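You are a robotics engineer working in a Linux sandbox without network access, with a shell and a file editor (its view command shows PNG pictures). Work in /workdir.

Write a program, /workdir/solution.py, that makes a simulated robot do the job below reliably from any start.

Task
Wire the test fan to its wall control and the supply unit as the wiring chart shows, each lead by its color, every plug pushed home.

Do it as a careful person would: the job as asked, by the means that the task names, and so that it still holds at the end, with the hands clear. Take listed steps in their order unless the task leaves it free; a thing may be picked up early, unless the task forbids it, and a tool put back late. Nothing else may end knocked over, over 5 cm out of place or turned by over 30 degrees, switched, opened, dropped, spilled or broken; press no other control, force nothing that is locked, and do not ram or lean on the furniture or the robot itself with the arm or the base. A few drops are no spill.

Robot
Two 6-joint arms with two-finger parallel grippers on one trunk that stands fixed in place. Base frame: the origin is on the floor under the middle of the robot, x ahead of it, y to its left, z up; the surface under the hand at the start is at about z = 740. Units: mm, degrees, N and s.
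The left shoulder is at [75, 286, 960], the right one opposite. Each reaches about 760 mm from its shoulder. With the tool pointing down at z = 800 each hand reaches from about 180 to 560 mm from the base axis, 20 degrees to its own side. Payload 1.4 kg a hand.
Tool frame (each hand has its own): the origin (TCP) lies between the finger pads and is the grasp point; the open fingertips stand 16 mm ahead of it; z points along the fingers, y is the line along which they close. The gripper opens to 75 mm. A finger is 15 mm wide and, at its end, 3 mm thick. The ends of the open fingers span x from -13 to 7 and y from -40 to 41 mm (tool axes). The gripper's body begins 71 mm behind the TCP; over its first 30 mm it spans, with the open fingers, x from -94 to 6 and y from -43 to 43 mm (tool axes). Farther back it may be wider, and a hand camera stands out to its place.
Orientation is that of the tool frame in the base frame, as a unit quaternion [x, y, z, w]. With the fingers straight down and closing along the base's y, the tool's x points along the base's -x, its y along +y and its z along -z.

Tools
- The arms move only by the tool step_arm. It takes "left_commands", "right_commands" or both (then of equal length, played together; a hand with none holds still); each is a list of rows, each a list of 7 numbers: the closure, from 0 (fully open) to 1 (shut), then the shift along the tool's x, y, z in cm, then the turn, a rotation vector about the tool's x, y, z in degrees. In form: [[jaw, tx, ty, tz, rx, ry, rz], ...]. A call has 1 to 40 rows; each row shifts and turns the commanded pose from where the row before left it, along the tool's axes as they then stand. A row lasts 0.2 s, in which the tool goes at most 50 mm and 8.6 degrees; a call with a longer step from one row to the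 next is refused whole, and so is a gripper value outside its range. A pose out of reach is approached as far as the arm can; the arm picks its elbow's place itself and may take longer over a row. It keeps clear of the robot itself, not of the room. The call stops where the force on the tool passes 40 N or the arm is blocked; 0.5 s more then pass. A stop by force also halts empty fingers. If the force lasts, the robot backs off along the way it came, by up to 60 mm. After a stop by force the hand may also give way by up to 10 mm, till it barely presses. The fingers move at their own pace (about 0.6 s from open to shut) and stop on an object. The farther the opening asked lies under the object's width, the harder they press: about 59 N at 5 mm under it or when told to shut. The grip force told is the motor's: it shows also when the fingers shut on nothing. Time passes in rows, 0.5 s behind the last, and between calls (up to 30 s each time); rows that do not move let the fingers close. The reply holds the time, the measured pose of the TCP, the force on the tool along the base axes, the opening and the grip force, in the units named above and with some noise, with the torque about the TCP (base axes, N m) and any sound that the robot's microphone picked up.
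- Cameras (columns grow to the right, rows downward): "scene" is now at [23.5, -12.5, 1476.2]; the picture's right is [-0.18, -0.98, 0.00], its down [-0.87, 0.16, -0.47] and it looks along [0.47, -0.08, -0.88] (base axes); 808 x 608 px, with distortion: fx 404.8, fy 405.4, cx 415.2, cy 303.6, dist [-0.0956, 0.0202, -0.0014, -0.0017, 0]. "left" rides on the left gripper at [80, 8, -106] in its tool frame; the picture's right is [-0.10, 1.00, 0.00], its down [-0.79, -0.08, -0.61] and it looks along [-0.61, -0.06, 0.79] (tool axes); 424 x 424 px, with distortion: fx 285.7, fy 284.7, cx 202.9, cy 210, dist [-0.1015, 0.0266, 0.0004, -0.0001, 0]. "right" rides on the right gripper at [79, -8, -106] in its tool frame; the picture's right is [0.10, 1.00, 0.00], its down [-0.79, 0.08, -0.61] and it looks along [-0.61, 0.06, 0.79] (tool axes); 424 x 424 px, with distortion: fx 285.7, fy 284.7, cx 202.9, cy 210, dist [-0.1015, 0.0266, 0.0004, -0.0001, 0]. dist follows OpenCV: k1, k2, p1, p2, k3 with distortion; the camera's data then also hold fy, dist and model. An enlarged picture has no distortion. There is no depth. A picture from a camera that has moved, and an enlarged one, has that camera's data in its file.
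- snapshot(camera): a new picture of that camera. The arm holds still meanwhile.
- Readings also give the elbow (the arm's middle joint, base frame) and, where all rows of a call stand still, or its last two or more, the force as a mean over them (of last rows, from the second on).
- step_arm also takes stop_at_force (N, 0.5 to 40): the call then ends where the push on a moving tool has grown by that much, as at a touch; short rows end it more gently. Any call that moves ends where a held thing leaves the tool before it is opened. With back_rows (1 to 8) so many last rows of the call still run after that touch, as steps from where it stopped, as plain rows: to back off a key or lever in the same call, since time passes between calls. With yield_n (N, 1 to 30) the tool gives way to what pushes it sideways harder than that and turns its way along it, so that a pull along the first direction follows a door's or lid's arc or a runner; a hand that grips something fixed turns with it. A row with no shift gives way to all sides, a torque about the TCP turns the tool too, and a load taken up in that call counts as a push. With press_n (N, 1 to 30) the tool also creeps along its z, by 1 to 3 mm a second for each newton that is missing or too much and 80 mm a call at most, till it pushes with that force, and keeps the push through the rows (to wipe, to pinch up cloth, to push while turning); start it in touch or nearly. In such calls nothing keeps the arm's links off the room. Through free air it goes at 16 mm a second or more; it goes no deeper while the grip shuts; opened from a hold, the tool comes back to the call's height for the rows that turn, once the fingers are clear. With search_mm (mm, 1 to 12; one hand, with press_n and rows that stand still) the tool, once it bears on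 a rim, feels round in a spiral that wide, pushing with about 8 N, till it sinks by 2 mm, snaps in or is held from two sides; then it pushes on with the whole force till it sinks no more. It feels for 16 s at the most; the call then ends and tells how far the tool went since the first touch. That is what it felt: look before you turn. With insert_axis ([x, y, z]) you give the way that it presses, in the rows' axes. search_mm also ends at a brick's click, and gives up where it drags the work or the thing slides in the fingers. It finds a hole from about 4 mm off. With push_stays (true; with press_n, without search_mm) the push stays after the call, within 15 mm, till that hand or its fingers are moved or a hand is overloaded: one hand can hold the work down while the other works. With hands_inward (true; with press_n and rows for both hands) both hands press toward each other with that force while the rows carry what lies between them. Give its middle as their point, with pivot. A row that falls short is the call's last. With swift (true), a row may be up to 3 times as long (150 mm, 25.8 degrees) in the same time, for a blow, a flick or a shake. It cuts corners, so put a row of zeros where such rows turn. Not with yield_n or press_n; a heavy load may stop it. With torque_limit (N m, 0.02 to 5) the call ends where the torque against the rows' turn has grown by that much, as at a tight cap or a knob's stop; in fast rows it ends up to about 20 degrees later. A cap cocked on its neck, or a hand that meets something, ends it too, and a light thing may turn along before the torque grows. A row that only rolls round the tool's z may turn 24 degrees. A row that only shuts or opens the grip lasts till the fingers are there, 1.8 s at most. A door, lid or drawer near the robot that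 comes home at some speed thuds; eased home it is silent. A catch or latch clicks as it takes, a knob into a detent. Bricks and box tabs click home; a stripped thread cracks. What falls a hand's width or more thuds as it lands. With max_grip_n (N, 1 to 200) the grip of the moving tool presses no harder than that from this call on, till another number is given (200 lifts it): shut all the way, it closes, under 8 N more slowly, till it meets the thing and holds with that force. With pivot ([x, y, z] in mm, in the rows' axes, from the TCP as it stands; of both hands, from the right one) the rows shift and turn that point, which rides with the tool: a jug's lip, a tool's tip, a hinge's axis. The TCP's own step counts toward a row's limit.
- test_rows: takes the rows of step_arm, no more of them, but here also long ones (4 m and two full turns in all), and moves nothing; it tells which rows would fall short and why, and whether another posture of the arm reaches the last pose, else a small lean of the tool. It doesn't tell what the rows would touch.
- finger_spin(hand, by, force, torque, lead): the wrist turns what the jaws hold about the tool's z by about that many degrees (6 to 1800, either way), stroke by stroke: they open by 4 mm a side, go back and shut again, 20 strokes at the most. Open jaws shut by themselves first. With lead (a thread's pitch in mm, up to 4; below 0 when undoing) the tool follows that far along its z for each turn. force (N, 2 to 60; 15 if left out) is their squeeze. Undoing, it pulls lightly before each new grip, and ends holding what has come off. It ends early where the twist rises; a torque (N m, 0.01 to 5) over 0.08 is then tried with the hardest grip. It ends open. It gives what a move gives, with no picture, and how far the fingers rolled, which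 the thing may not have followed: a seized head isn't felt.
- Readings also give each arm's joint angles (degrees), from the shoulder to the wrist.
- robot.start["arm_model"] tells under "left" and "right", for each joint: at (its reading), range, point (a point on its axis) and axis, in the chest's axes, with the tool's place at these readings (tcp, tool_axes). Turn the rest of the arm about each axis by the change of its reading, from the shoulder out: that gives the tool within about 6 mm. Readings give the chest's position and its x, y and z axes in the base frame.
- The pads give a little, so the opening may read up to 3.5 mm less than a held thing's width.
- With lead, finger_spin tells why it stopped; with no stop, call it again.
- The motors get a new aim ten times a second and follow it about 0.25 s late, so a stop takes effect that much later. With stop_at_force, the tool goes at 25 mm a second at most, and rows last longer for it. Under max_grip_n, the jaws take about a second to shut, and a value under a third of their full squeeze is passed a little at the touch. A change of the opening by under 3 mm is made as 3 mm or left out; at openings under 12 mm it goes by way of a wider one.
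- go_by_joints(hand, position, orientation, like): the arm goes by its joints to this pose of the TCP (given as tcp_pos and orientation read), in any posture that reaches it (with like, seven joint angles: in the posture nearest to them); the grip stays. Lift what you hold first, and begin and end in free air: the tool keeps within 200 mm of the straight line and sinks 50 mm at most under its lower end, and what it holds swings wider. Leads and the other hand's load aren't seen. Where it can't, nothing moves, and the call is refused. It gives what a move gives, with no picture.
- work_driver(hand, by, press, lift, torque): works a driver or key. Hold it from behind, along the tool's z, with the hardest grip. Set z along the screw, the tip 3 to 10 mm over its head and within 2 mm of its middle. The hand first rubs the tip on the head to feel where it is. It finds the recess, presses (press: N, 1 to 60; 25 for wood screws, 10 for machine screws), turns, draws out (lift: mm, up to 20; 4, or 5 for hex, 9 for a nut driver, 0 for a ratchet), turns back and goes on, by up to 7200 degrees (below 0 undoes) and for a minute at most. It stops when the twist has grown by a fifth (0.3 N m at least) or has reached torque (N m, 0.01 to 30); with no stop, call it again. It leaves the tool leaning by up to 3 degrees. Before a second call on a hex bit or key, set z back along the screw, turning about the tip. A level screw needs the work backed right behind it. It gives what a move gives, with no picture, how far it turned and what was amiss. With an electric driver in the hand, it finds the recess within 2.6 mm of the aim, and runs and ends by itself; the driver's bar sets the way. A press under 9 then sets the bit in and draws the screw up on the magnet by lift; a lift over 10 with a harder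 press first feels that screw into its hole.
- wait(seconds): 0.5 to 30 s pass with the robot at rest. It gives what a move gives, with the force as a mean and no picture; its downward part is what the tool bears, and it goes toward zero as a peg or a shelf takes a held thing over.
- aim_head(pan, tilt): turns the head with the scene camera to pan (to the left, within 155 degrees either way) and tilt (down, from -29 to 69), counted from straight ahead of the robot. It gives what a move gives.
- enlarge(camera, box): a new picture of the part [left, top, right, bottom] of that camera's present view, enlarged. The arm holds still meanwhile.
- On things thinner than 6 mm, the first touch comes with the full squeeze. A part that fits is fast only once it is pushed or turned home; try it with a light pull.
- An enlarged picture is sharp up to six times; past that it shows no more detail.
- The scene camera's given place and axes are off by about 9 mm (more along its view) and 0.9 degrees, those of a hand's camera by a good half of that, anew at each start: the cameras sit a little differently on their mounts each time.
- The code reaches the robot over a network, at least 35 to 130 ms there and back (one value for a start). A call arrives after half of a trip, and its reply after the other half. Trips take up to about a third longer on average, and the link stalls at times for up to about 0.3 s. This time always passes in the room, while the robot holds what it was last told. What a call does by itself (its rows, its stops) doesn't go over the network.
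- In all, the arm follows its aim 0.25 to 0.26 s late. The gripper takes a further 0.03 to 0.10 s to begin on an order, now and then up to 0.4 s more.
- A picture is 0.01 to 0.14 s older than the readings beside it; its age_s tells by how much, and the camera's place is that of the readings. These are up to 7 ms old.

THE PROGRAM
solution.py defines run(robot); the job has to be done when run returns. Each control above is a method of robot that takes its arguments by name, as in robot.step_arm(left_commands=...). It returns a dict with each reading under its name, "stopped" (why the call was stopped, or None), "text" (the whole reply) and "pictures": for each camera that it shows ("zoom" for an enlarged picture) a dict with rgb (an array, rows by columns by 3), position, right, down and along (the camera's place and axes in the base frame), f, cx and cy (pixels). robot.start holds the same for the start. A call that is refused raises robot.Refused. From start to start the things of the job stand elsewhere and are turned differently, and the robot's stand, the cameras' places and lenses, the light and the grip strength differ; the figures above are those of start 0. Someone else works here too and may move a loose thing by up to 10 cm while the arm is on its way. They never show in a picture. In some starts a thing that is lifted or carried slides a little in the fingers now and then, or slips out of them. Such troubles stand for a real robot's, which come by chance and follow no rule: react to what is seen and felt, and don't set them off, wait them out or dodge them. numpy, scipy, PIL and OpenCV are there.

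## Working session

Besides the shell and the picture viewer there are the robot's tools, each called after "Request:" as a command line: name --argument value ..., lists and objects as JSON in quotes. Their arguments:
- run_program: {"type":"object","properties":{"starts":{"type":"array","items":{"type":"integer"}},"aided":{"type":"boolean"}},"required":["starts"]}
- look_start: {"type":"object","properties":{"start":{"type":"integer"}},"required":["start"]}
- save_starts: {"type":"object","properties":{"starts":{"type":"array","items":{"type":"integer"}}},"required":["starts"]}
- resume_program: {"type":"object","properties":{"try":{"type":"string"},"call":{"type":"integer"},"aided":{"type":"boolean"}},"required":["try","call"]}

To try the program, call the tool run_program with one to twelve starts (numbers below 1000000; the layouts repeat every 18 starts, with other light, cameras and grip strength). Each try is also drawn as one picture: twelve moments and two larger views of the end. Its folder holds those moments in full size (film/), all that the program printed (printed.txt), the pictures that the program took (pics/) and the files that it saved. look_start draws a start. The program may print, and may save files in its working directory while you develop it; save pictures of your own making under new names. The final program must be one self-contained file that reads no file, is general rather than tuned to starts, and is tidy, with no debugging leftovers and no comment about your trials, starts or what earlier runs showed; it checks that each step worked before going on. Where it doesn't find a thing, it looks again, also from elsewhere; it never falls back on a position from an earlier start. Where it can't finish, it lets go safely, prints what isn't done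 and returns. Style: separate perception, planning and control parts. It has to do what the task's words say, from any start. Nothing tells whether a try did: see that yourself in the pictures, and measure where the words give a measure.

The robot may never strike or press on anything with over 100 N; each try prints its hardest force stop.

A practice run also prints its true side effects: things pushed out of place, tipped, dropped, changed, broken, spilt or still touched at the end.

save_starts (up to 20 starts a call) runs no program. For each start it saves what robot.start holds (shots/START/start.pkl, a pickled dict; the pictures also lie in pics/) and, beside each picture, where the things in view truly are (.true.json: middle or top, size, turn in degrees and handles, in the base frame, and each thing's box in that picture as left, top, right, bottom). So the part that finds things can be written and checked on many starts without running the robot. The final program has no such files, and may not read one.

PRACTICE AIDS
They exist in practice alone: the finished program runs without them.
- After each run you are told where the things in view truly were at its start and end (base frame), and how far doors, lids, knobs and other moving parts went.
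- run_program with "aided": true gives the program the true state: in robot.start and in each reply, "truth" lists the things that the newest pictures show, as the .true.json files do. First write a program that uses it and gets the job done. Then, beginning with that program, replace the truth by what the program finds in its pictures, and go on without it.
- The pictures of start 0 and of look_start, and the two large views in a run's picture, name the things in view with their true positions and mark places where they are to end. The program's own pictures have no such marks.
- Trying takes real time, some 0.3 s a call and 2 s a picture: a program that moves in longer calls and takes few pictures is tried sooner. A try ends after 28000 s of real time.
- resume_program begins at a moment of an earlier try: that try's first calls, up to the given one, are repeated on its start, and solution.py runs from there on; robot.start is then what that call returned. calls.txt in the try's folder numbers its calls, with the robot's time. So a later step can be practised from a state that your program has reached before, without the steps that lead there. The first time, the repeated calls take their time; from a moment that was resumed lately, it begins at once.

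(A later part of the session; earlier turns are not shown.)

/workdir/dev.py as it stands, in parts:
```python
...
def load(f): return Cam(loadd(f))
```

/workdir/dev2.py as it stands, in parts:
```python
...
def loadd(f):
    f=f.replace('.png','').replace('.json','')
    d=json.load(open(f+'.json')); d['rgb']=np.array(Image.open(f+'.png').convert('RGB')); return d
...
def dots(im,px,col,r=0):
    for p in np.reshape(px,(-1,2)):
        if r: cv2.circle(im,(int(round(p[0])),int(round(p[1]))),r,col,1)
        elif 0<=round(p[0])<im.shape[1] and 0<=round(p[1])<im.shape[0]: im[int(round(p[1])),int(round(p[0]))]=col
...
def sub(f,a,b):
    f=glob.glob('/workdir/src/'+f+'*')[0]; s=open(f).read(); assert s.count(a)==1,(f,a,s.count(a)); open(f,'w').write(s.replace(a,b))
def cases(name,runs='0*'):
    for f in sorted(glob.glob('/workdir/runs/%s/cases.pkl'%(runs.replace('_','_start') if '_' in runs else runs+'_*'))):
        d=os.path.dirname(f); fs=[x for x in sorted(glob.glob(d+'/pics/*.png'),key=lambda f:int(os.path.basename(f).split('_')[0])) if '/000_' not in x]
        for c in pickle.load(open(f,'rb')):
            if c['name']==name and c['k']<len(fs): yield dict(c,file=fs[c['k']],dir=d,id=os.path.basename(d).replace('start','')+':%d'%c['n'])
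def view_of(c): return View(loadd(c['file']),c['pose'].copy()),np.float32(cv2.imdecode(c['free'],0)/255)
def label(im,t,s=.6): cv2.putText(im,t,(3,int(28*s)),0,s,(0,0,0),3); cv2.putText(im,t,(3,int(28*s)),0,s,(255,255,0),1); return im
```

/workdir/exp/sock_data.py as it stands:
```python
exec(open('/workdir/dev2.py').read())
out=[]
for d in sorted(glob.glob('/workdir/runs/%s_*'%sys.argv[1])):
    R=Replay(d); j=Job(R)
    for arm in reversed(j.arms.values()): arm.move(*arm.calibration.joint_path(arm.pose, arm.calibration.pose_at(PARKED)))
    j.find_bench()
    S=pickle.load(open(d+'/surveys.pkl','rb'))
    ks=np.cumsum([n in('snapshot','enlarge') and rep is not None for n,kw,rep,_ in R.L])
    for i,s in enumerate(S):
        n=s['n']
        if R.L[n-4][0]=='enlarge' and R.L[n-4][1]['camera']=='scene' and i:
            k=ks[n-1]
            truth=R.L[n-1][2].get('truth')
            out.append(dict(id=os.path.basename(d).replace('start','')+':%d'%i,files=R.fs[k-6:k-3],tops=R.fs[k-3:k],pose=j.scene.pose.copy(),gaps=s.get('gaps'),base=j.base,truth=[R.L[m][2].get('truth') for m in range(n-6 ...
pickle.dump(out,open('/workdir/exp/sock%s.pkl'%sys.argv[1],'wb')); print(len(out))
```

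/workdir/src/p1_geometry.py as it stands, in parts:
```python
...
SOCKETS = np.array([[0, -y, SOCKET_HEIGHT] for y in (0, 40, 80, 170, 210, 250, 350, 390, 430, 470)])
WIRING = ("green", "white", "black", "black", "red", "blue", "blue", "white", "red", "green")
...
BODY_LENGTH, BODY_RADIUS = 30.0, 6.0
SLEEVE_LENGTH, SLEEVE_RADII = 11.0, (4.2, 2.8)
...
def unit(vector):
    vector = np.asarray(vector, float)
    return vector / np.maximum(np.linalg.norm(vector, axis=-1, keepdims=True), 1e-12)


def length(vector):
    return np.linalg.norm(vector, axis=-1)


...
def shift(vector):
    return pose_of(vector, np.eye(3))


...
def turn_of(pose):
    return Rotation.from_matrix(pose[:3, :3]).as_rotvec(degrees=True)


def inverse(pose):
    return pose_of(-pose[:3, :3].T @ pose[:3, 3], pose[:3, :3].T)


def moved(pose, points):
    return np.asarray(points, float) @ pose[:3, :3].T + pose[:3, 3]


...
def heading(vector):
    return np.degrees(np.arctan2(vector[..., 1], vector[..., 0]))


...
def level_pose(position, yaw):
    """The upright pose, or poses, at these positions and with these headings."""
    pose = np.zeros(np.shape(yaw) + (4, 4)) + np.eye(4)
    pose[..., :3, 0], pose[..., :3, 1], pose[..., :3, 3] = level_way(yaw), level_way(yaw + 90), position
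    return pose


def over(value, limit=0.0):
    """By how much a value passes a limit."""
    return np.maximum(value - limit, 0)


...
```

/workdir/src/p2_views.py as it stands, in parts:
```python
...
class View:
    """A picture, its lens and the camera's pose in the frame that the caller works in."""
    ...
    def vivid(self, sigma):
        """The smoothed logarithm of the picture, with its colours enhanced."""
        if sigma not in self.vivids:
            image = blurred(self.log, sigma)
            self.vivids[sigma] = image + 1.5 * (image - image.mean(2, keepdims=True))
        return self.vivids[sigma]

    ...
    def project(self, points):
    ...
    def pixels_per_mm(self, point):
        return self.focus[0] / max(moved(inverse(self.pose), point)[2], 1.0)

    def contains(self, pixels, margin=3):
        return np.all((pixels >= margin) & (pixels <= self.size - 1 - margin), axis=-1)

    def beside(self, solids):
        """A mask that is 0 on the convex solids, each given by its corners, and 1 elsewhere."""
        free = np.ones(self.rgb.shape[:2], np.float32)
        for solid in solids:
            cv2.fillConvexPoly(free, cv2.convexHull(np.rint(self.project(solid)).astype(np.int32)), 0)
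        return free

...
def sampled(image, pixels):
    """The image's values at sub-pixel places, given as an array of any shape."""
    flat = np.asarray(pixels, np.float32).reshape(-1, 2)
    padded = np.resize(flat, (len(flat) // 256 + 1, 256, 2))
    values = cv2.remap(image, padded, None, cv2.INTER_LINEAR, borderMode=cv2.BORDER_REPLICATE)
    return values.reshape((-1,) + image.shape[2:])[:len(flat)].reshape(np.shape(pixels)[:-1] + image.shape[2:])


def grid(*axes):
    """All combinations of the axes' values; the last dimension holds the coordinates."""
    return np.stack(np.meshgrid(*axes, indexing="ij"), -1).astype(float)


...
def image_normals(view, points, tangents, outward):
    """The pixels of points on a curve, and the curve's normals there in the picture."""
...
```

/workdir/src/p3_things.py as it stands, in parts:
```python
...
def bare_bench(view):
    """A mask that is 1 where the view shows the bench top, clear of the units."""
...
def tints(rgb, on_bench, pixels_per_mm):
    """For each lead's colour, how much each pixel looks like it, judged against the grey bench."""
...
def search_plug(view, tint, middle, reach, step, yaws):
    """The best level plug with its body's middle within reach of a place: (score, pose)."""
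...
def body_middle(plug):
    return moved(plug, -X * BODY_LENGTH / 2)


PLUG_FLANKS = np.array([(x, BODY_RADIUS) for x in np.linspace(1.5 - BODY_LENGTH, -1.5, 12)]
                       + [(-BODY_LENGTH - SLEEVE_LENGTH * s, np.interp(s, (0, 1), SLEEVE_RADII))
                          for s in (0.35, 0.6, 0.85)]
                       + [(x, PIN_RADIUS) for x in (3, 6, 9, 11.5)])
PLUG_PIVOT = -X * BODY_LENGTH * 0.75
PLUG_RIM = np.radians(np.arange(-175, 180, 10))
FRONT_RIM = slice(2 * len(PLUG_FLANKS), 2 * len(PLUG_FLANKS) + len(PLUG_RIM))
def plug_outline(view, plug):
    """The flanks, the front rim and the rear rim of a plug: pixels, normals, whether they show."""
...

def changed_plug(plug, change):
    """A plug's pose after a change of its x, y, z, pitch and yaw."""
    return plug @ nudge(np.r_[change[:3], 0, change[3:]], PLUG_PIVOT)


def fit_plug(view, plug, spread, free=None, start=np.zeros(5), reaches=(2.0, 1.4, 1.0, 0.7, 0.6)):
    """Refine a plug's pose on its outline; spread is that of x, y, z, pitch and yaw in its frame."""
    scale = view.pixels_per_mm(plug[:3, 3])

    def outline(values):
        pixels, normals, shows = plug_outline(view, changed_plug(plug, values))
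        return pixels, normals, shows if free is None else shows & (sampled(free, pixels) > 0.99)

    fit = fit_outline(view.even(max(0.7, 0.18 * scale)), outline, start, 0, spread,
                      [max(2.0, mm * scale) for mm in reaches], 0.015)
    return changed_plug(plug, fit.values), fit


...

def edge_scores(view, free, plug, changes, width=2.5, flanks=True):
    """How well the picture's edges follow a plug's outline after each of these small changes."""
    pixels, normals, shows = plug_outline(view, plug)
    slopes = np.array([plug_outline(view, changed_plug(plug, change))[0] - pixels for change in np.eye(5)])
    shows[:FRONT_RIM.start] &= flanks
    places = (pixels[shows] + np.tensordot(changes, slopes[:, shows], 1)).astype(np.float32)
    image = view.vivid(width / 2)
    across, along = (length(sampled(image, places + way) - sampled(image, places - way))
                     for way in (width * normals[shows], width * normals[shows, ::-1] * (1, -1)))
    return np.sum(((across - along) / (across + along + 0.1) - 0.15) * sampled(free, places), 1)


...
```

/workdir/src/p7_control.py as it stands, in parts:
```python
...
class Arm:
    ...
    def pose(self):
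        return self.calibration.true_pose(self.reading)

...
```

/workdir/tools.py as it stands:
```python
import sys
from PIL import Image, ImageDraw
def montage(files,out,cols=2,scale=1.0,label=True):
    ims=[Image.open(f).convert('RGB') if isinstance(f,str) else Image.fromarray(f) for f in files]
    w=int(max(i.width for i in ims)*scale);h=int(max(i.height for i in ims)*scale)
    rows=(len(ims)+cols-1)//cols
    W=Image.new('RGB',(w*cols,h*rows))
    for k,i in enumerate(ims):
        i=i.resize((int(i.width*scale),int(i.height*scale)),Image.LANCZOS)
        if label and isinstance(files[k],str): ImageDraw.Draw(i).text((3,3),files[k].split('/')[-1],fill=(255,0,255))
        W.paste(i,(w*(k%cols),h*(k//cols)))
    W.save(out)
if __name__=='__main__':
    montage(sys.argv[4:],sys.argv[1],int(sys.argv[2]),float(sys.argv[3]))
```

View /workdir/pics/m.png

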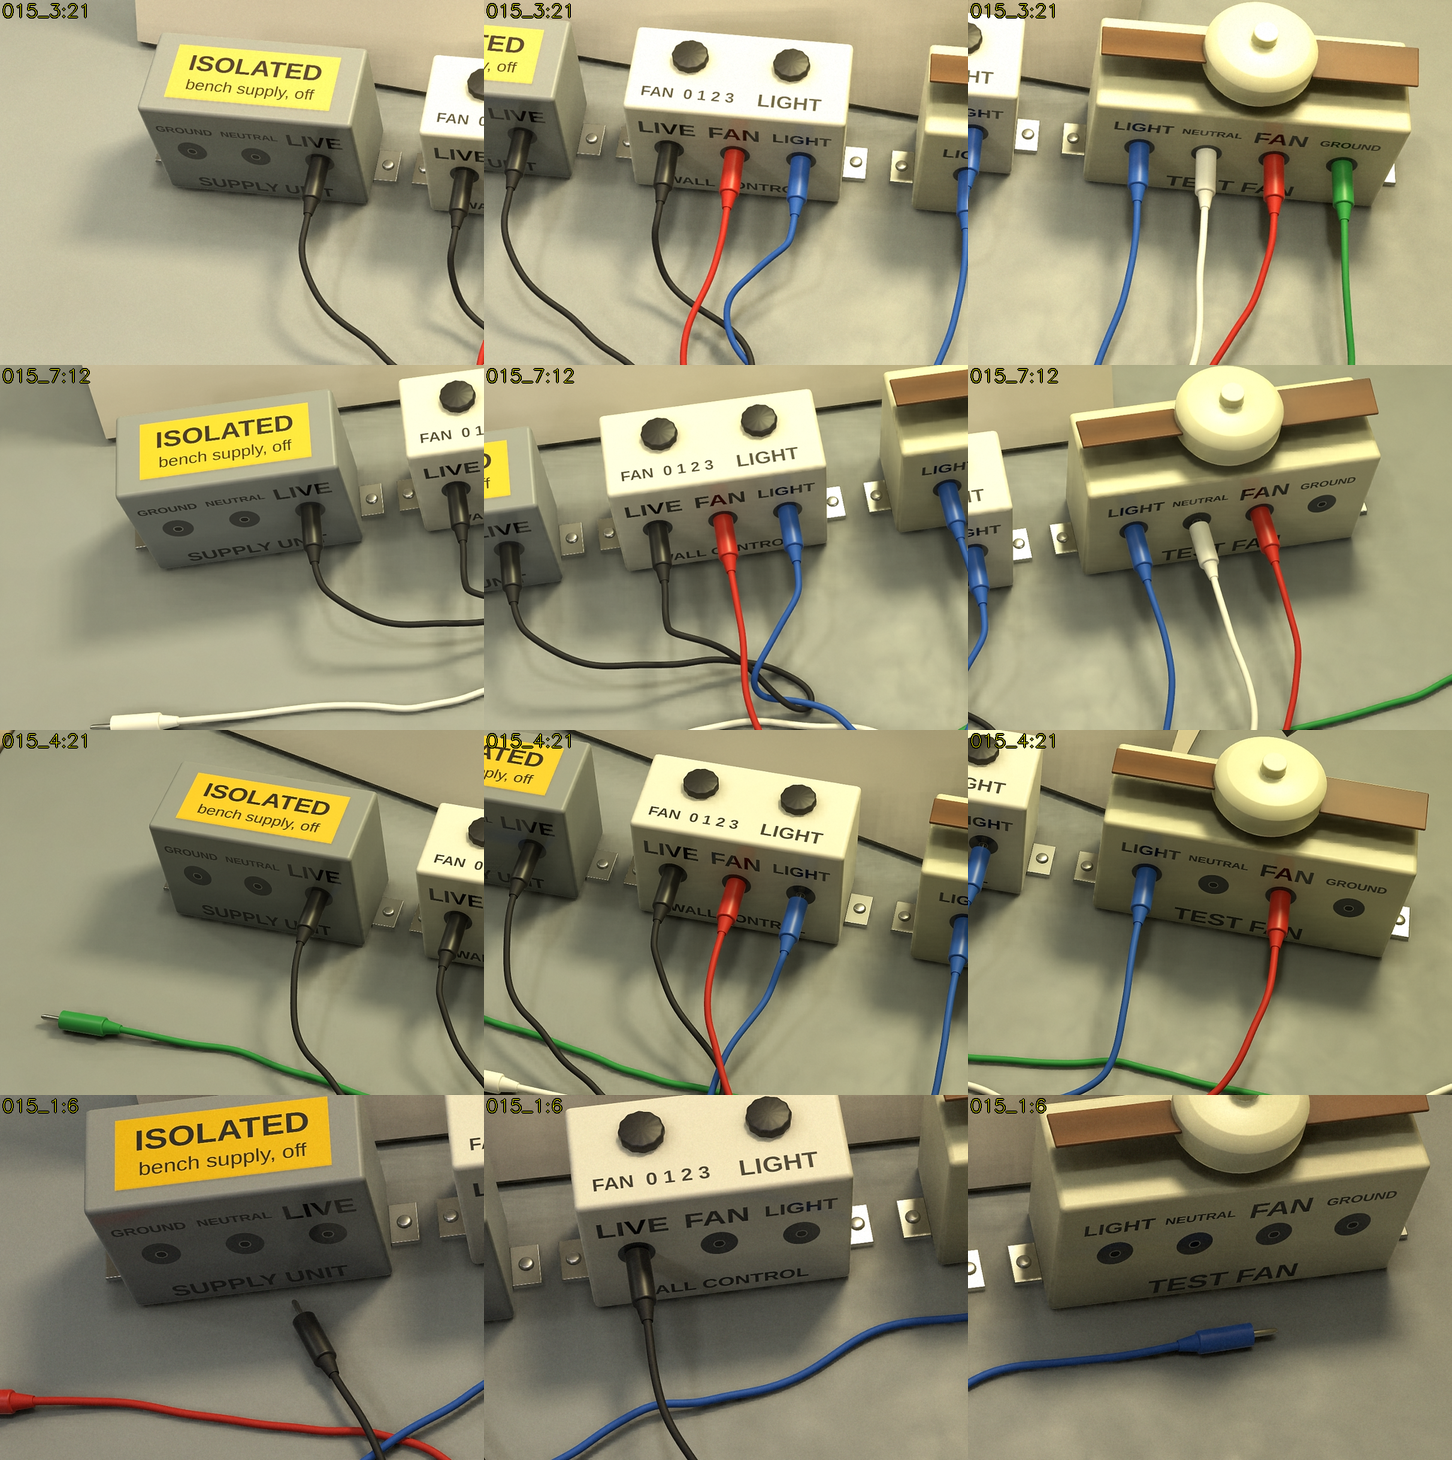

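```bash
cd /workdir && cat > exp/t_sock.py <<'EOF'
exec(open('/workdir/dev2.py').read())
D=pickle.load(open('exp/sock015.pkl','rb'))
def socket_gap(view, socket):
    gap, aside, pitch, yaw = grid(np.arange(-1.5, 12.1, 0.5), (-0.6, 0, 0.6), np.arange(-9, 4, 3), np.arange(-6, 7, 1.5)).reshape(-1, 4).T
    lever = gap - PLUG_PIVOT[0]
    changes = np.column_stack([-gap, aside - lever * np.radians(yaw), lever * np.radians(pitch), pitch, yaw])
    scores = edge_scores(view, view.beside([]), shift(SOCKETS[socket]), changes, 1.6) - (pitch ** 2 + yaw ** 2) / (2 + gap.clip(0)/2) ** 2/2
    k=scores.argmax()
    return scores[k], gap[k], aside[k], pitch[k], yaw[k]
rows=[]
for d in D:
    vs=[View(loadd(f),d['pose']) for f in d['files']]
    P={tuple(t['centre']):t for T in d['truth'] for t in T if 'plug' in t['name']}
    for s in range(10):
        c=[moved(d['base'],p)-SOCKETS[s] for p in P if p[2]>775]; c=[x for x in c if abs(x[1])<20 and abs(x[0])<50]
        rows.append((d['id'],s,c[0][0] if c else None,*socket_gap(vs[min(s//3,2)],s)))
pickle.dump(rows,open('exp/rows.pkl','wb'))
from itertools import groupby
rows.sort(key=lambda r:(r[0].split(':')[0],r[1]))
for key,g in groupby(rows,key=lambda r:(r[0].split(':')[0],r[1])):
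    g=list(g); e=[r[3] for r in g if r[2] is None]; p=np.array([r[2:] for r in g if r[2] is not None])
    print(key,WIRING[key[1]],'empty max %.1f'%max(e+[-9]),'| true x %s score %.1f-%.1f gap %s'%(np.unique(p[:,0].round()),p[:,1].min(),p[:,1].max(),np.unique(p[:,2])) if len(p) else '', p[-1,3:] if len(p) else '')
EOF
time python3 exp/t_sock.py
```

```text
('015_0', 0) green empty max -6.4  
('015_0', 1) white empty max -6.8 | true x [-5.] score 30.1-30.8 gap [-1.5  0. ] [0.  3.  1.5]
('015_0', 2) black empty max -9.0 | true x [-5.] score 23.7-25.8 gap [-1.5] [-0.6  0.   0. ]
('015_0', 3) black empty max -6.8 | true x [-6.] score 26.2-27.8 gap [-1.5] [-0.6  0.   0. ]
('015_0', 4) red empty max -6.0 | true x [-6.] score 30.8-32.6 gap [-1.5] [-0.6  0.  -1.5]
('015_0', 5) blue empty max -7.6 | true x [-6.] score 28.7-31.7 gap [-1.5] [0. 0. 0.]
('015_0', 6) blue empty max -7.6 | true x [-7.] score 33.9-34.9 gap [-1.5] [0.6 0.  0. ]
('015_0', 7) white empty max -5.6 | true x [-8.] score 26.1-27.9 gap [0.5] [ 0.   3.  -1.5]
('015_0', 8) red empty max -5.2 | true x [-7.] score 29.0-30.6 gap [-1.5 -0.5] [ 0.   3.  -1.5]
('015_0', 9) green empty max -1.2 | true x [-8.] score 29.9-31.3 gap [-1.5] [-0.6  0.  -1.5]
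('015_1', 0) green empty max -4.7  
('015_1', 1) white empty max -4.9 | true x [-9.] score 29.0-29.3 gap [0.5] [-0.6  3.   1.5]
('015_1', 2) black empty max -5.5  
('015_1', 3) black empty max -5.9 | true x [-10.] score 21.6-25.1 gap [-1.5 -1. ] [ 0. -3.  0.]
('015_1', 4) red empty max -4.9  
('015_1', 5) blue empty max -4.2 | true x [-9.] score 27.8-32.1 gap [-1.5 -1.   0.5] [0. 0. 0.]
('015_1', 6) blue empty max -5.3 | true x [-11.] score 28.8-32.3 gap [-1.   0.5] [0. 0. 0.]
('015_1', 7) white empty max -4.6  
('015_1', 8) red empty max -3.7  
('015_1', 9) green empty max -3.3  
('015_10', 0) green empty max -6.0  
('015_10', 1) white empty max -6.4  
('015_10', 2) black empty max -9.0 | true x [-1.] score 21.4-25.2 gap [-1.5] [0. 0. 0.]
('015_10', 3) black empty max -8.6 | true x [-0.] score 20.9-25.9 gap [-1.5 -1. ] [0. 0. 0.]
('015_10', 4) red empty max -6.7 | true x [1.] score 29.2-30.3 gap [-1.5 -0.5] [-0.6  0.   0. ]
('015_10', 5) blue empty max -7.6 | true x [1.] score 29.5-31.6 gap [-1.5] [0. 0. 0.]
('015_10', 6) blue empty max -6.8 | true x [1.] score 30.8-33.9 gap [-1.5] [0. 0. 0.]
('015_10', 7) white empty max -2.8 | true x [1.] score 26.9-28.6 gap [0.] [ 0.   3.  -1.5]
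('015_10', 8) red empty max -5.3 | true x [2.] score 27.6-29.5 gap [-1.5 -1. ] [0. 0. 0.]
('015_10', 9) green empty max -4.3  
('015_14', 0) green empty max -3.3 | true x [-3.] score 34.2-34.2 gap [-1.5] [-0.6  0.   1.5]
('015_14', 1) white empty max -3.4 | true x [-3.] score 27.6-30.0 gap [-1.] [0.  3.  1.5]
('015_14', 2) black empty max -9.0 | true x [-3.] score 19.8-29.1 gap [-1.5] [-0.6  3.   0. ]
('015_14', 3) black empty max -4.0 | true x [-2.] score 25.4-31.2 gap [-1.5 -1. ] [-0.6  3.   0. ]
('015_14', 4) red empty max -2.6 | true x [-2.] score 32.0-32.6 gap [-1.] [-0.6  3.  -1.5]
('015_14', 5) blue empty max -4.8 | true x [-2.] score 30.9-31.9 gap [-1.5 -1. ] [0. 3. 0.]
('015_14', 6) blue empty max -5.7 | true x [-1.] score 31.4-32.3 gap [-1.5 -1.  -0.5] [0. 3. 0.]
('015_14', 7) white empty max -4.7 | true x [-1.] score 28.0-29.0 gap [-1.5] [-0.6  0.  -1.5]
('015_14', 8) red empty max -3.7  
('015_14', 9) green empty max -4.2 | true x [-1.] score 30.3-31.0 gap [-1.5 -1. ] [0. 3. 0.]
('015_16', 0) green empty max -2.9 | true x [-19.] score 30.6-30.6 gap [-1.] [-0.6  0.   1.5]
('015_16', 1) white empty max -2.7  
('015_16', 2) black empty max -9.0 | true x [-19.] score 24.7-29.5 gap [-1.5] [-0.6  0.  -1.5]
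('015_16', 3) black empty max -9.0 | true x [-20. -17.] score 19.4-24.1 gap [-1.5] [-0.6  0.  -1.5]
('015_16', 4) red empty max -7.8 | true x [-20.] score 29.5-31.7 gap [-1.5 -1.   0.5] [-0.6  0.  -1.5]
('015_16', 5) blue empty max -9.0 | true x [-20.] score 29.7-31.9 gap [-1.5  0.5] [0.  0.  1.5]
('015_16', 6) blue empty max -7.3 | true x [-21.] score 30.9-32.3 gap [-1.5] [0.6 0.  0. ]
('015_16', 7) white empty max -2.4 | true x [-21.] score 26.8-30.1 gap [0.  0.5] [0. 3. 0.]
('015_16', 8) red empty max -7.4 | true x [-21.] score 27.4-30.0 gap [-1.5  0. ] [0. 0. 0.]
('015_16', 9) green empty max -6.4 | true x [-21.] score 26.7-28.9 gap [-1.5 -0.5] [0. 0. 0.]
('015_3', 0) green empty max -5.5  
('015_3', 1) white empty max -3.7  
('015_3', 2) black empty max -9.0 | true x [11.] score 20.4-25.5 gap [-1.5] [0.  3.  1.5]
('015_3', 3) black empty max -5.8 | true x [10.] score 20.7-25.6 gap [-1.5] [0. 0. 0.]
('015_3', 4) red empty max -4.2 | true x [10.] score 32.2-33.9 gap [-1.5] [-0.6  0.  -1.5]
('015_3', 5) blue empty max -3.4 | true x [9.] score 32.7-34.2 gap [-1.5 -1. ] [0. 0. 0.]
('015_3', 6) blue empty max -6.7 | true x [9.] score 31.4-33.1 gap [-1.5 -1. ] [0. 3. 0.]
('015_3', 7) white empty max -4.3 | true x [9.] score 28.7-30.3 gap [0.] [ 0.   3.  -1.5]
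('015_3', 8) red empty max -5.2 | true x [9.] score 29.2-32.6 gap [-1.5] [0. 0. 0.]
('015_3', 9) green empty max -2.9 | true x [8.] score 28.9-32.6 gap [-1.5] [0. 0. 0.]
('015_4', 0) green empty max -5.9  
('015_4', 1) white empty max -5.0  
('015_4', 2) black empty max -8.8 | true x [-12.] score 17.8-19.8 gap [-1.5] [0. 0. 0.]
('015_4', 3) black empty max -9.0 | true x [-11.] score 22.2-24.3 gap [-1.5 -1.  -0.5] [0. 0. 0.]
('015_4', 4) red empty max -6.9 | true x [-11.] score 32.0-33.3 gap [-1.5] [0. 0. 0.]
('015_4', 5) blue empty max -5.2 | true x [-17.] score 32.6-34.3 gap [5.5 6. ] [0. 3. 0.]
('015_4', 6) blue empty max -9.0 | true x [-11.] score 34.1-35.7 gap [-1.5 -1.   0. ] [0. 3. 0.]
('015_4', 7) white empty max -8.3  
('015_4', 8) red empty max -6.6 | true x [-10.] score 30.3-31.0 gap [-1.  0.] [0. 3. 0.]
('015_4', 9) green empty max -9.0  
('015_7', 0) green empty max -4.6 | true x [-22.] score 32.5-32.5 gap [-1.5] [-0.6  0.   0. ]
('015_7', 1) white empty max -6.3 | true x [-21.] score 29.7-31.9 gap [0.] [0.  3.  1.5]
('015_7', 2) black empty max -9.0 | true x [-21.] score 22.2-24.8 gap [-1.5] [0. 0. 0.]
('015_7', 3) black empty max -6.4 | true x [-19.] score 24.8-26.6 gap [-1.5] [-0.6  0.  -1.5]
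('015_7', 4) red empty max -6.5 | true x [-19.] score 32.3-33.1 gap [-1.5] [0. 0. 0.]
('015_7', 5) blue empty max -7.5 | true x [-18.] score 31.2-32.2 gap [-1.5] [0.6 0.  0. ]
('015_7', 6) blue empty max -7.6 | true x [-17.] score 32.5-33.2 gap [-1.5] [0. 0. 0.]
('015_7', 7) white empty max -5.7 | true x [-20. -17.] score 26.6-29.9 gap [1.  4.5] [ 0.   3.  -1.5]
('015_7', 8) red empty max -4.8 | true x [-16.] score 30.1-31.1 gap [-1.5 -0.5] [0. 0. 0.]
('015_7', 9) green empty max -4.8 | true x [-15.] score 30.8-31.4 gap [-1.5] [-0.6  0.  -1.5]
real	0m53.785s
user	1m45.230s
sys	0m0.659s
```

```bash
cd /workdir && python3 - <<'EOF'
import pickle
rows=pickle.load(open('exp/rows.pkl','rb'))
for r in rows:
    if r[0].startswith('015_16') and r[1]==3: print(r[0],None if r[2] is None else round(r[2],1),end=' | ')
D={d['id']:d for d in pickle.load(open('exp/sock015.pkl','rb'))}
for k in ('015_16:2','015_16:3'):
    print([[t['centre'] for t in T if 'black lead plug' in t['name']] for T in D[k]['truth']])
EOF
```

```text
015_16:1 None | 015_16:2 -19.8 | 015_16:3 -19.8 | 015_16:4 -19.8 | 015_16:5 -19.8 | 015_16:6 -19.8 | 015_16:7 -19.8 | 015_16:8 -19.8 | 015_16:9 -19.8 | 015_16:10 -19.8 | 015_16:11 -16.9 | 015_16:12 -19.8 | 015_16:13 -19.8 | 015_16:14 -19.8 | 015_16:15 -19.8 | 015_16:16 -19.8 | 015_16:17 -19.8 | 015_16:18 -19.8 | 015_16:19 -19.8 | 015_16:20 -19.8 | 015_16:21 -19.8 | [[[533.0, 205.0, 785.0], [533.0, 115.0, 785.0]], [[533.0, 205.0, 785.0], [533.0, 115.0, 785.0]], [[533.0, 205.0, 785.0], [533.0, 115.0, 785.0]], [[533.0, 205.0, 785.0], [533.0, 115.0, 785.0]], [[533.0, 205.0, 785.0], [533.0, 115.0, 785.0]], [[533.0, 205.0, 785.0], [533.0, 115.0, 785.0]]]
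[[[533.0, 205.0, 785.0], [533.0, 116.0, 785.0]], [[533.0, 205.0, 785.0], [533.0, 116.0, 785.0]], [[533.0, 205.0, 785.0], [533.0, 116.0, 785.0]], [[533.0, 205.0, 785.0], [533.0, 116.0, 785.0]], [[533.0, 205.0, 785.0], [533.0, 116.0, 785.0]], [[533.0, 205.0, 785.0], [533.0, 116.0, 785.0]]]
```

```bash
cd /workdir && cat pv.py && python3 - <<'EOF'
exec(open('/workdir/dev2.py').read())
C=list(cases('fit_plug_in_hand','015'))
print(len(C),sum(c['args'][1]>1 for c in C))
logs={}
for c in C:
    L=logs.setdefault(c['dir'],None) or pickle.load(open(c['dir']+'/log.pkl','rb')); logs[c['dir']]=L
    S=pickle.load(open(c['dir']+'/surveys.pkl','rb')); base=S[0]['base']
    T=L[c['n']-1][2].get('truth') or []
    col=c['action'][1]['colour']; nom=c['args'][0]
    P=[t for t in T if t['name']==col+' lead plug']
    t=min(P,key=lambda t:length(moved(base,t['centre'])-nom[:3,3])) if P else None
    c['true']=t; c['colour']=col
    r=c['result']
    if c['args'][1]>1 and (r is None or t is None or t['centre'][2]!=746 or t['tilt']!=90): print(c['id'],col,t and (t['centre'][2],t['tilt']),None if r is None else ((inverse(nom)@r)[:3,3].round(1),turn_of(inverse(nom)@r).round(0)))
pickle.dump(C,open('exp/inhand015.pkl','wb'))
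EOF
```

```text
# python3 pv.py cols scale 015_1:55,57 ...: pictures by call number, with recorded fits drawn
exec(open('/workdir/dev2.py').read())
ims=[]
for a in sys.argv[3:]:
    r,ns=a.split(':'); C={c['n']:c for nm in('sight_plug','sight_leads','fit_plug_in_hand','find_sockets','track_sockets') for c in cases(nm,r)}
    for n in map(int,ns.split(',')):
        c=C[min(C,key=lambda k:abs(k-n))]; v,free=view_of(c); im=np.uint8(np.clip(v.rgb*(120/v.rgb.mean()),0,255)); res=c['result']
        if c['name'] in('sight_plug','fit_plug_in_hand'):
            if res is not None: px,_,sh=plug_outline(v,res); dots(im,px[sh],(0,255,0),1)
        elif c['name']=='sight_leads':
            w=np.zeros(3) if res is None else res
            for l in c['args'][0]: dots(im,v.project(Lead(*l).marks+w),COL[l[0]],2)
            dots(im,v.project(c['args'][2]+w),(255,255,255),12)
        else:
            if res is not None: v.pose=res@v.pose
            dots(im,v.project(SOCKETS[:,None]+9*RING_WAYS[::3]),(255,0,0) if res is None else (0,255,0),1)
        ims.append(label(im,c['id'][4:]+(' None' if res is None else ''),.8))
montage(ims,'/workdir/pics/m.png',int(sys.argv[1]),float(sys.argv[2]))
301 167
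015_1:41 black (752.0, 85) (array([ 6.3,  0.5, -1.4]), array([-0.,  3.,  0.]))
015_1:50 black (752.0, 85) (array([-1.4,  3.5, -1.1]), array([0., 2., 1.]))
015_10:181 black (747.0, 88) (array([-4.7,  1.6, -2. ]), array([0., 4., 0.]))
015_10:191 black (747.0, 88) (array([-3.2, -2.5, -2. ]), array([0., 4., 0.]))
015_10:199 black (747.0, 88) (array([-2.4, -2. , -2. ]), array([0., 4., 0.]))
015_10:832 white (746.0, 90) None
015_10:874 white (746.0, 90) None
015_14:308 blue (746.0, 88) None
015_3:391 blue (747.0, 87) (array([-1.5, -2.4, -1.2]), array([-0.,  2.,  1.]))
015_3:603 blue (747.0, 86) (array([-2.1, -1.5, -2.7]), array([0., 6., 0.]))
015_3:613 blue (747.0, 86) (array([-1.8, -2.4, -2.7]), array([-0.,  6.,  1.]))
015_4:819 white (746.0, 90) None
015_7:41 black (746.0, 89) (array([-2.3, -0.2, -0.7]), array([-0.,  1., -0.]))
015_7:542 red (746.0, 89) (array([-7.5,  0.8, -1.3]), array([0., 3., 0.]))
015_7:551 red (746.0, 89) (array([-0.3,  0.1, -1.4]), array([-0.,  3., -0.]))
```

```bash
cd /workdir && python3 - <<'EOF'
exec(open('/workdir/dev2.py').read())
C=pickle.load(open('exp/inhand015.pkl','rb'))
from collections import defaultdict
R=defaultdict(list)
for c in C:
    r=c['result']; t=c['true']
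    if c['args'][1]<1 or r is None or t['centre'][2]!=746 or t['tilt']!=90: continue
    v,free=view_of(c)
    p=r
    for _ in range(3): p,fit=fit_plug(v,p,[15,3,8,6,4],free,reaches=(0.6,0.4,0.4))
    eye=v.pose[:3,3]; d0=length(moved(r,PLUG_PIVOT)-eye); d1=length(moved(p,PLUG_PIVOT)-eye)
    R[c['id'].split(':')[0],c['colour']].append(d1-d0)
print(d0, unit(moved(r,PLUG_PIVOT)-eye))
for k in sorted(R): print(k,np.round(R[k],1))
EOF
python3 pv.py 4 0.8 015_10:832,874 015_14:308 015_4:819 015_1:41,50,55,57
```

```text
142.73436549861808 [ 0.97  0.26 -0.  ]
('015_0', 'black') [0.7 0.3]
('015_0', 'blue') [4.  4.1 2.8 2.7]
('015_0', 'green') [0.9 1.2 2.  1.1 2.3 1.5 1.5 1.3 1.7 1.8 2.1 1.4 1.5 1.4 1.4 1.6 2.  1.8 1.4 1.8 1.1 1.7]
('015_0', 'red') [1.4 1.4 0.6 1.5]
('015_0', 'white') [1.9 0.1 1.7 3.7]
('015_1', 'black') [3.2 3.1]
('015_1', 'blue') [-2.3  2.1  2.3  5.1  4.1]
('015_1', 'white') [2.5 1.9]
('015_10', 'black') [2.8 3.2 4.6]
('015_10', 'blue') [ 3.8  4.1  4.3 -0.2  0.3 -0.4]
('015_10', 'red') [2.8 1.9 3.  3.3 4.3 4.5]
('015_10', 'white') [2.2 4.7 3.5 3.7]
('015_14', 'black') [3.7 3.5 4.1 1.2 2.4]
('015_14', 'blue') [2.9 2.4 1.6 1.7]
('015_14', 'green') [0.8 1.7 1.5 1.6 1.6]
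('015_14', 'red') [1.2 2.5]
('015_14', 'white') [2.7 2.  1.5 3.6]
('015_16', 'black') [-1.6  2.2  2.7  0.8  4.3  4.7]
('015_16', 'blue') [2.5 2.3 1.9 2.2 2.2]
('015_16', 'green') [2.6 3.4 3.2 2.6]
('015_16', 'red') [ 2.6  2.8 -1.4  3.7 -0.3]
('015_16', 'white') [2.2 2. ]
('015_3', 'black') [ 5.1  6.2  6.1 -0.3  5.4 -0.9]
('015_3', 'blue') [3.2 3.1]
('015_3', 'green') [3.9 4.6]
('015_3', 'red') [3.4 3.9 4.2 4.7 4.7]
('015_3', 'white') [2.6 1.8]
('015_4', 'black') [ 0.6  1.9  2.2 -1.7 -2.2  3.3]
('015_4', 'blue') [0.9 1.1 2.7 7.3 7.7]
('015_4', 'red') [3.1 2.5 1.2 2.1]
('015_7', 'black') [-1.1]
('015_7', 'blue') [0.1 3.6 6.3]
('015_7', 'green') [-0.3  1.   1.  -1.  -0.5]
('015_7', 'red') [-0.8 -1.1]
('015_7', 'white') [ 1.6 -0.   0.4]
```

View /workdir/pics/m.png

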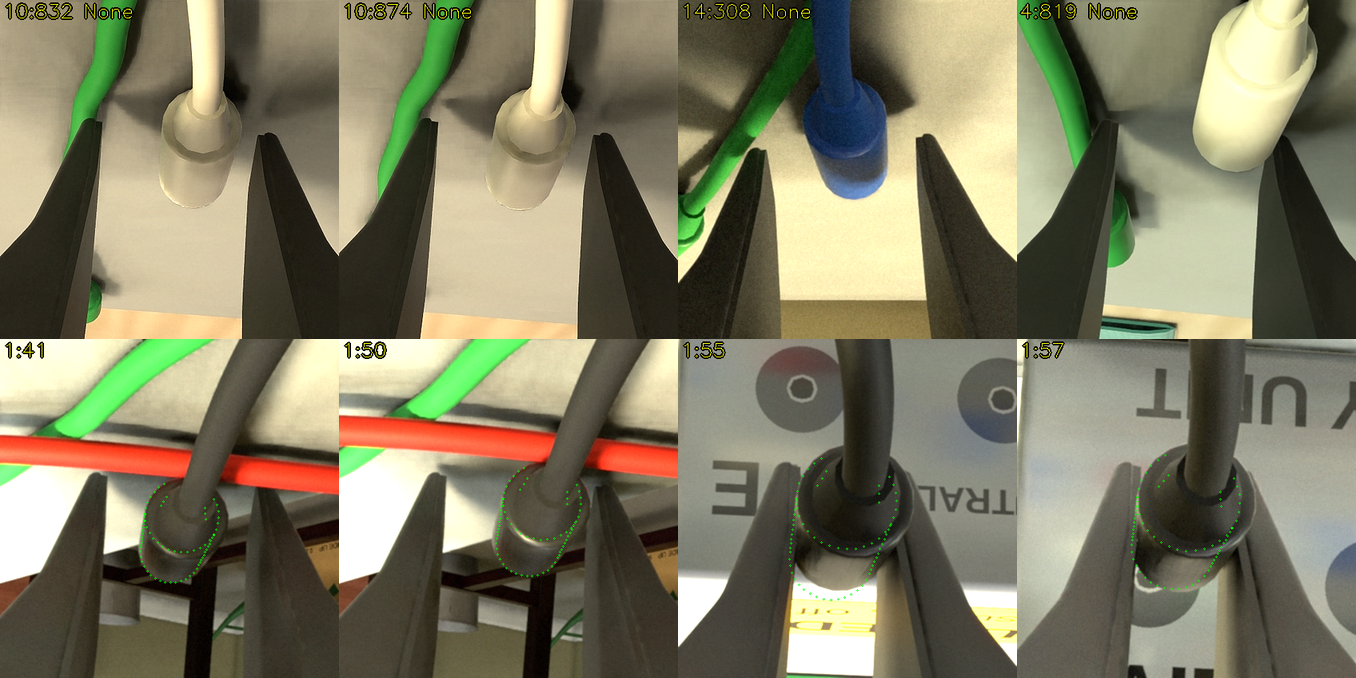

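```bash
cd /workdir && cat ed.py && python3 - <<'EOF'
from ed import sub
s=open('src/p3_things.py').read()
i=s.index('def edge_scores(')
new='''def edge_scores(view, free, plug, changes, width=2.5):
    """How well the picture's edges follow a plug's outline after each of these changes, which differ little."""
    mean = changes.mean(0)
    pixels, normals, shows = plug_outline(view, changed_plug(plug, mean))
    slopes = np.array([plug_outline(view, changed_plug(plug, mean + step))[0] - pixels for step in np.eye(5)])
    places = (pixels[shows] + np.tensordot(changes - mean, slopes[:, shows], 1)).astype(np.float32)
    image = view.vivid(width / 2)
    across, along = (length(sampled(image, places + way) - sampled(image, places - way))
                     for way in (width * normals[shows], width * normals[shows, ::-1] * (1, -1)))
    return np.sum(((across - along) / (across + along + 0.1) - 0.15) * sampled(free, places), 1)


def locate_plug(view, free, expected, spread):
    """Search, from coarse to fine, for the outline of a plug within a spread of its expected pose: (pose, fit)."""
    sight = unit(PLUG_PIVOT - moved(inverse(expected), view.pose[:3, 3]))
    ways = np.eye(5)
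    ways[0, :3], ways[2, :3] = sight, unit(np.cross(sight, Y))
    spans, change = 2 * length(ways * spread), np.zeros(5)
    for steps, width in (((8, 0.7, 0.7, 2, 4), 4), ((2.5, 0.3, 0.3, 0.7, 1.5), 2.5)):
        changes = change + grid(*(np.arange(-(span // step), span // step + 1) * step
                                  for span, step in zip(spans, steps))).reshape(-1, 5) @ ways
        scores = edge_scores(view, free, expected, changes, width) - 0.5 * length(changes / spread) ** 2
        spans, change = np.minimum(spans, steps), changes[scores.argmax()]
    return fit_plug(view, expected, spread, free, change)


def at_height(plug, eye, height):
    """The shift along the line of sight from an eye that brings a plug's middle to a height."""
    sight = body_middle(plug) - eye
    return sight * (height - body_middle(plug)[2]) / sight[2]


def sight_plug(view, free, colour, expected, reach, swing):
    """A lying plug near its expected pose, as a hand camera sees it; None if it isn't there."""
    middle = body_middle(expected)
    tint = tints(view.rgb, (free * bare_bench(view)) > 0.5, view.pixels_per_mm(middle))[colour] * free
    yaws = heading(expected[:3, 0]) + np.arange(-swing, swing + 1, 4)
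    score, rough = search_plug(view, tint, middle, reach, 2.0, yaws)
    plug, fit = locate_plug(view, free, rough, np.array([7, 1.5, 2, 2.5, 4]))
    if fit.support < 0.3 or score + fit.support < 0.85:
        return None
    middle = body_middle(plug) + at_height(plug, view.pose[:3, 3], middle[2])
    return level_pose(middle, heading(plug[:3, 0])) @ shift(X * BODY_LENGTH / 2)


def fit_plug_in_hand(view, free, expected, spread):
    """The plug between the fingers; None if unsure.

    The camera looks almost along the plug. Its distance is judged from its size and, where
    that agrees, more exactly from its expected height over the fingertips.
    """
    plug, fit = locate_plug(view, free, expected, np.array(spread))
    slide = at_height(inverse(expected) @ plug, moved(inverse(expected), view.pose[:3, 3]), 0)
    slide *= 0.8 / (1 + (length(slide) / 10) ** 4)
    return shift(expected[:3, :3] @ slide) @ plug if fit.support > 0.4 else None


def socket_gap(view, socket):
    """By how much the plug in a socket stands out of it; None if there is no plug."""
    gap, aside, pitch, yaw = grid(np.arange(-2, 12.1, 0.5), (-0.6, 0, 0.6), np.arange(-9, 4, 3),
                                  np.arange(-6, 7, 1.5)).reshape(-1, 4).T
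    lever = np.radians(gap - PLUG_PIVOT[0])
    changes = np.column_stack([-gap, aside - lever * yaw, lever * pitch, pitch, yaw])
    scores = edge_scores(view, view.beside([]), shift(SOCKETS[socket]), changes, 1.6)
    scores -= 2 * (pitch ** 2 + yaw ** 2) / (4 + over(gap)) ** 2
    return gap[scores.argmax()] if scores.max() > 8 else None


'''
open('src/p3_things.py','w').write(s[:i]+new)
sub('p3','''def fit_plug(view, plug, spread, free=None, start=np.zeros(5), reaches=(2.0, 1.4, 1.0, 0.7, 0.6)):''','''def fit_plug(view, plug, spread, free, start):''')
sub('p3','''shows if free is None else shows & (sampled''','''shows & (sampled''')
sub('p3','''for mm in reaches], 0.015)''','''for mm in (0.7, 0.5, 0.4, 0.4)], 0.015)''')
EOF
cat > exp/t_inhand.py <<'EOF'
exec(open('/workdir/dev2.py').read())
C=pickle.load(open('exp/inhand015.pkl','rb'))
ims=[];D=[];t0=time.time();prev=None
for c in C:
    v,free=view_of(c); nom=c['args'][0]; r=c['result']
    sp=(10,3.5,2,5,2.5) if c['args'][1]>1 else (8,.4,2,6,1)
    p=fit_plug_in_hand(v,free,nom,sp)
    rel=None if p is None else inverse(nom)@p
    if p is not None and r is not None: D.append(np.r_[(rel-inverse(nom)@r)[:3,3],turn_of(inverse(r)@p)[1:]])
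    if p is None or r is None or abs(D[-1][0])>4 or abs(D[-1][3])>2.5:
        im=np.uint8(np.clip(v.rgb*(120/v.rgb.mean()),0,255))
        if r is not None: px,_,sh=plug_outline(v,r); dots(im,px[sh][::2],(255,0,255),1)
        if p is not None: px,_,sh=plug_outline(v,p); dots(im,px[sh],(0,255,0),1)
        ims.append(label(im[20:380,70:400].copy(),c['id'][4:]+(' None' if p is None else ' %.0f %.0f p%.0f'%(rel[0,3],rel[2,3],turn_of(rel)[1])),.8))
print((time.time()-t0)/len(C),np.mean(D,0),np.std(D,0),len(ims))
montage(ims[:24],'pics/m.png',6,0.75)
EOF
python3 exp/t_inhand.py
```

```text
import glob
def sub(f,a,b):
    f=glob.glob('/workdir/src/'+f+'*')[0]; s=open(f).read(); assert s.count(a)==1,(f,a,s.count(a)); open(f,'w').write(s.replace(a,b))
0.3323233087989579 [-0.41 -0.01  0.17 -0.28  0.01] [2.4  0.17 0.82 1.55 0.56] 42
```

View /workdir/pics/m.png

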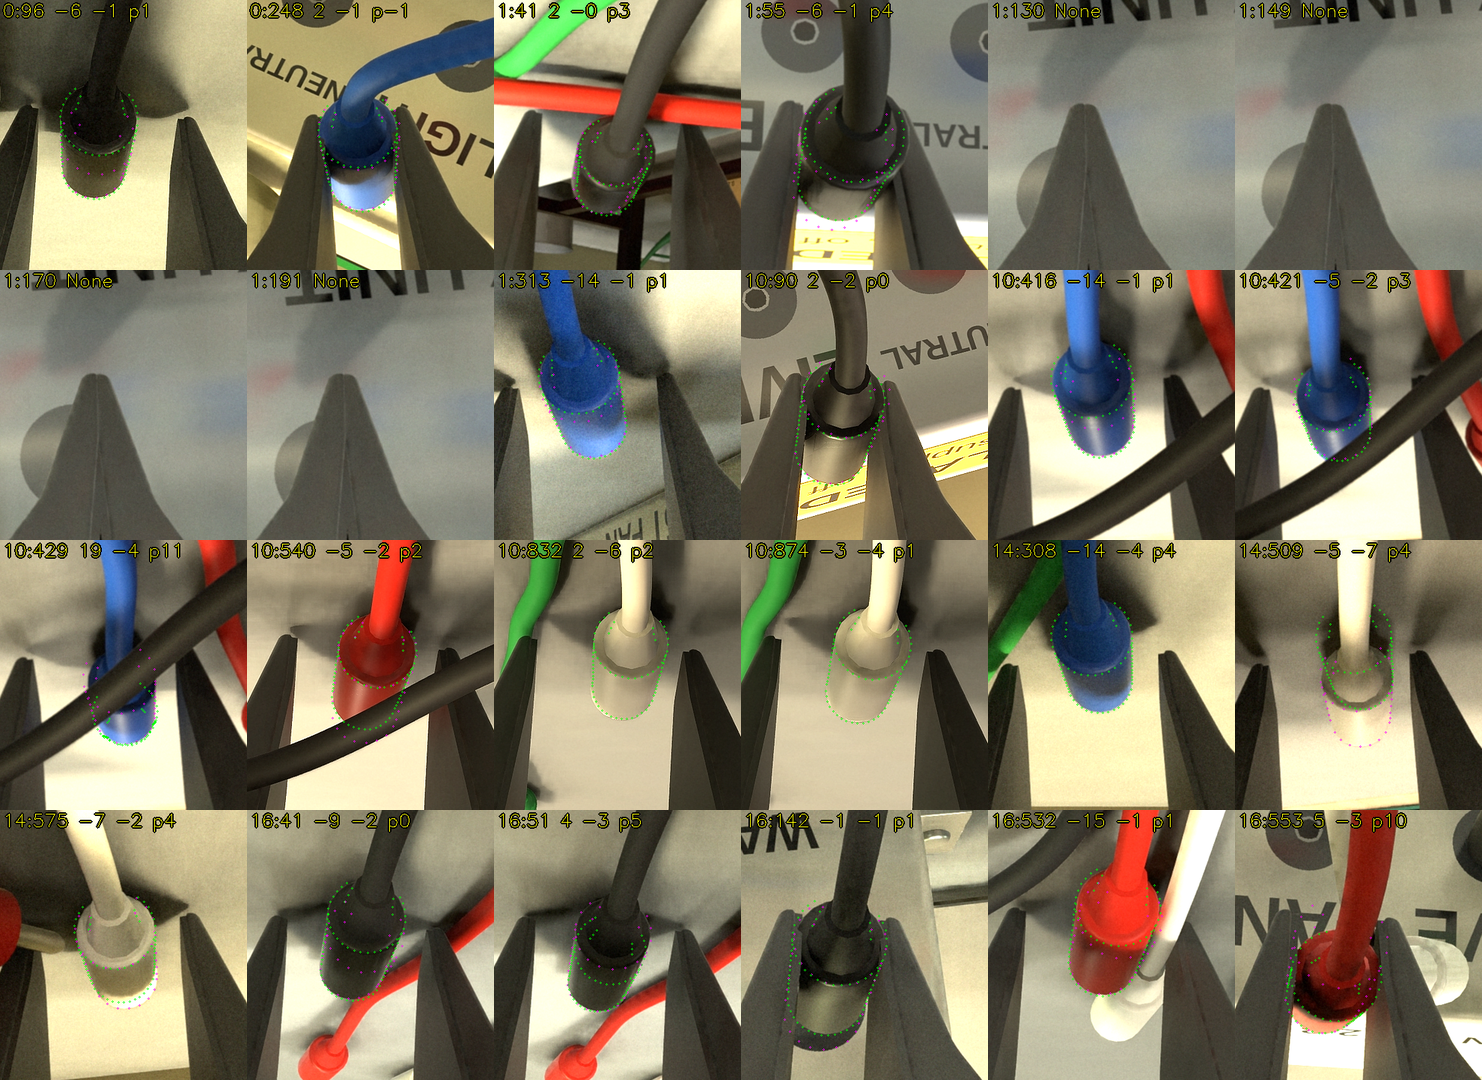

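```bash
cd /workdir && python3 - <<'EOF'
from ed import sub
s=open('src/p3_things.py').read()
i=s.index('PLUG_RIM = np.radians'); j=s.index('def changed_plug(')
new='''PLUG_RIMS = np.array([(x, radius, np.radians(angle)) for x, radius, step
                      in ((0, BODY_RADIUS, 10), (-BODY_LENGTH, BODY_RADIUS, 10), (-BODY_LENGTH, SLEEVE_RADII[0], 15))
                      for angle in np.arange(step / 2 - 180, 180, step)])


def plug_outline(view, plug):
    """The flanks and the rims of a plug: pixels, normals, whether they show."""
    eye = moved(inverse(plug), view.pose[:3, 3])
    near, distance = unit(eye * (0, 1, 1)), max(length(eye[1:]), 2 * BODY_RADIUS)
    flanks = [np.c_[PLUG_FLANKS, side * np.arccos(PLUG_FLANKS[:, 1] / distance)] for side in (1, -1)]
    xs, radii, angles = np.concatenate([*flanks, PLUG_RIMS]).T
    ways = np.outer(np.cos(angles), near) + np.outer(np.sin(angles), np.cross(X, near))
    points = np.outer(xs, X) + radii[:, None] * ways
    on_rim = np.arange(len(xs)) >= 2 * len(PLUG_FLANKS)
    end_in_view = np.where(xs == 0, eye[0] > 0, eye[0] < -BODY_LENGTH)
    rim_shows = np.where(radii == BODY_RADIUS,
                         (np.cos(angles) > BODY_RADIUS / distance) | (end_in_view & (np.abs(np.sin(angles)) > 0.65)),
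                         (eye[0] < -2 * distance) & (np.cos(angles) > -0.4))
    to_body = (np.clip(xs, -BODY_LENGTH, 0) - xs) / (eye[0] - xs + 1e-9)
    behind_body = (to_body > 0) & (length((points + to_body[:, None] * (eye - points))[:, 1:]) < BODY_RADIUS + 0.5)
    tangents = np.where(on_rim[:, None], np.cross(X, ways), X)
    pixels, normals = image_normals(view, moved(plug, points), tangents @ plug[:3, :3].T, ways @ plug[:3, :3].T)
    return pixels, normals, np.where(on_rim, rim_shows, ~behind_body) & view.contains(pixels)


'''
open('src/p3_things.py','w').write(s[:i]+new+s[j:])
EOF
python3 - <<'EOF'
exec(open('/workdir/dev2.py').read())
C=pickle.load(open('exp/inhand015.pkl','rb'))
rs=np.arange(3,7.01,.2); P=[]
for c in C[::4]:
    r=c['result']
    if r is None: continue
    v,free=view_of(c); im=v.vivid(0.8)
    a=np.radians(np.r_[np.arange(-100,-59,10),np.arange(60,101,10)]); 
    ways=np.c_[0*a,np.sin(a),np.cos(a)]
    f=lambda rr:sampled(im,v.project(moved(r,-X*BODY_LENGTH+ways[:,None]*rr[:,None])))
    g=length(f(rs+.15)-f(rs-.15)); g=g/(g+.1)
    a=np.radians(np.arange(-30,31,10)); ways=np.c_[0*a,np.sin(a),np.cos(a)]
    h=length(f(rs+.15)-f(rs-.15)); h=h/(h+.1)
    P.append([g.mean(0),h.mean(0)])
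print(rs);print(np.mean(P,0))
EOF
```

```text
[3.  3.2 3.4 3.6 3.8 4.  4.2 4.4 4.6 4.8 5.  5.2 5.4 5.6 5.8 6.  6.2 6.4 6.6 6.8 7. ]
[[0.48 0.48 0.49 0.51 0.53 0.55 0.59 0.61 0.55 0.53 0.54 0.56 0.6  0.67 0.73 0.72 0.64 0.54 0.48 0.45 0.42]
 [0.45 0.45 0.47 0.48 0.51 0.58 0.63 0.61 0.58 0.58 0.59 0.61 0.65 0.69 0.74 0.74 0.67 0.57 0.51 0.51 0.49]]
```

```bash
cd /workdir && python3 - <<'EOF'
from ed import sub
sub('p1','11.0, (4.2, 2.8)','11.0, (4.4, 2.8)')
EOF
sed -i 's/montage(ims\[:24\],.pics\/m.png.,6,0.75)/montage(ims[:35],"pics\/m.png",7,0.62)/; s/    if p is None or r is None or abs/    if c["id"] in ("015_1:130","015_1:149","015_1:170","015_1:191"): assert p is None; continue\n    if p is None or r is None or abs/' exp/t_inhand.py; python3 exp/t_inhand.py
```

```text
0.39374810675053895 [-0.37 -0.02  0.23 -0.39 -0.03] [2.62 0.16 0.82 1.76 0.57] 51
```

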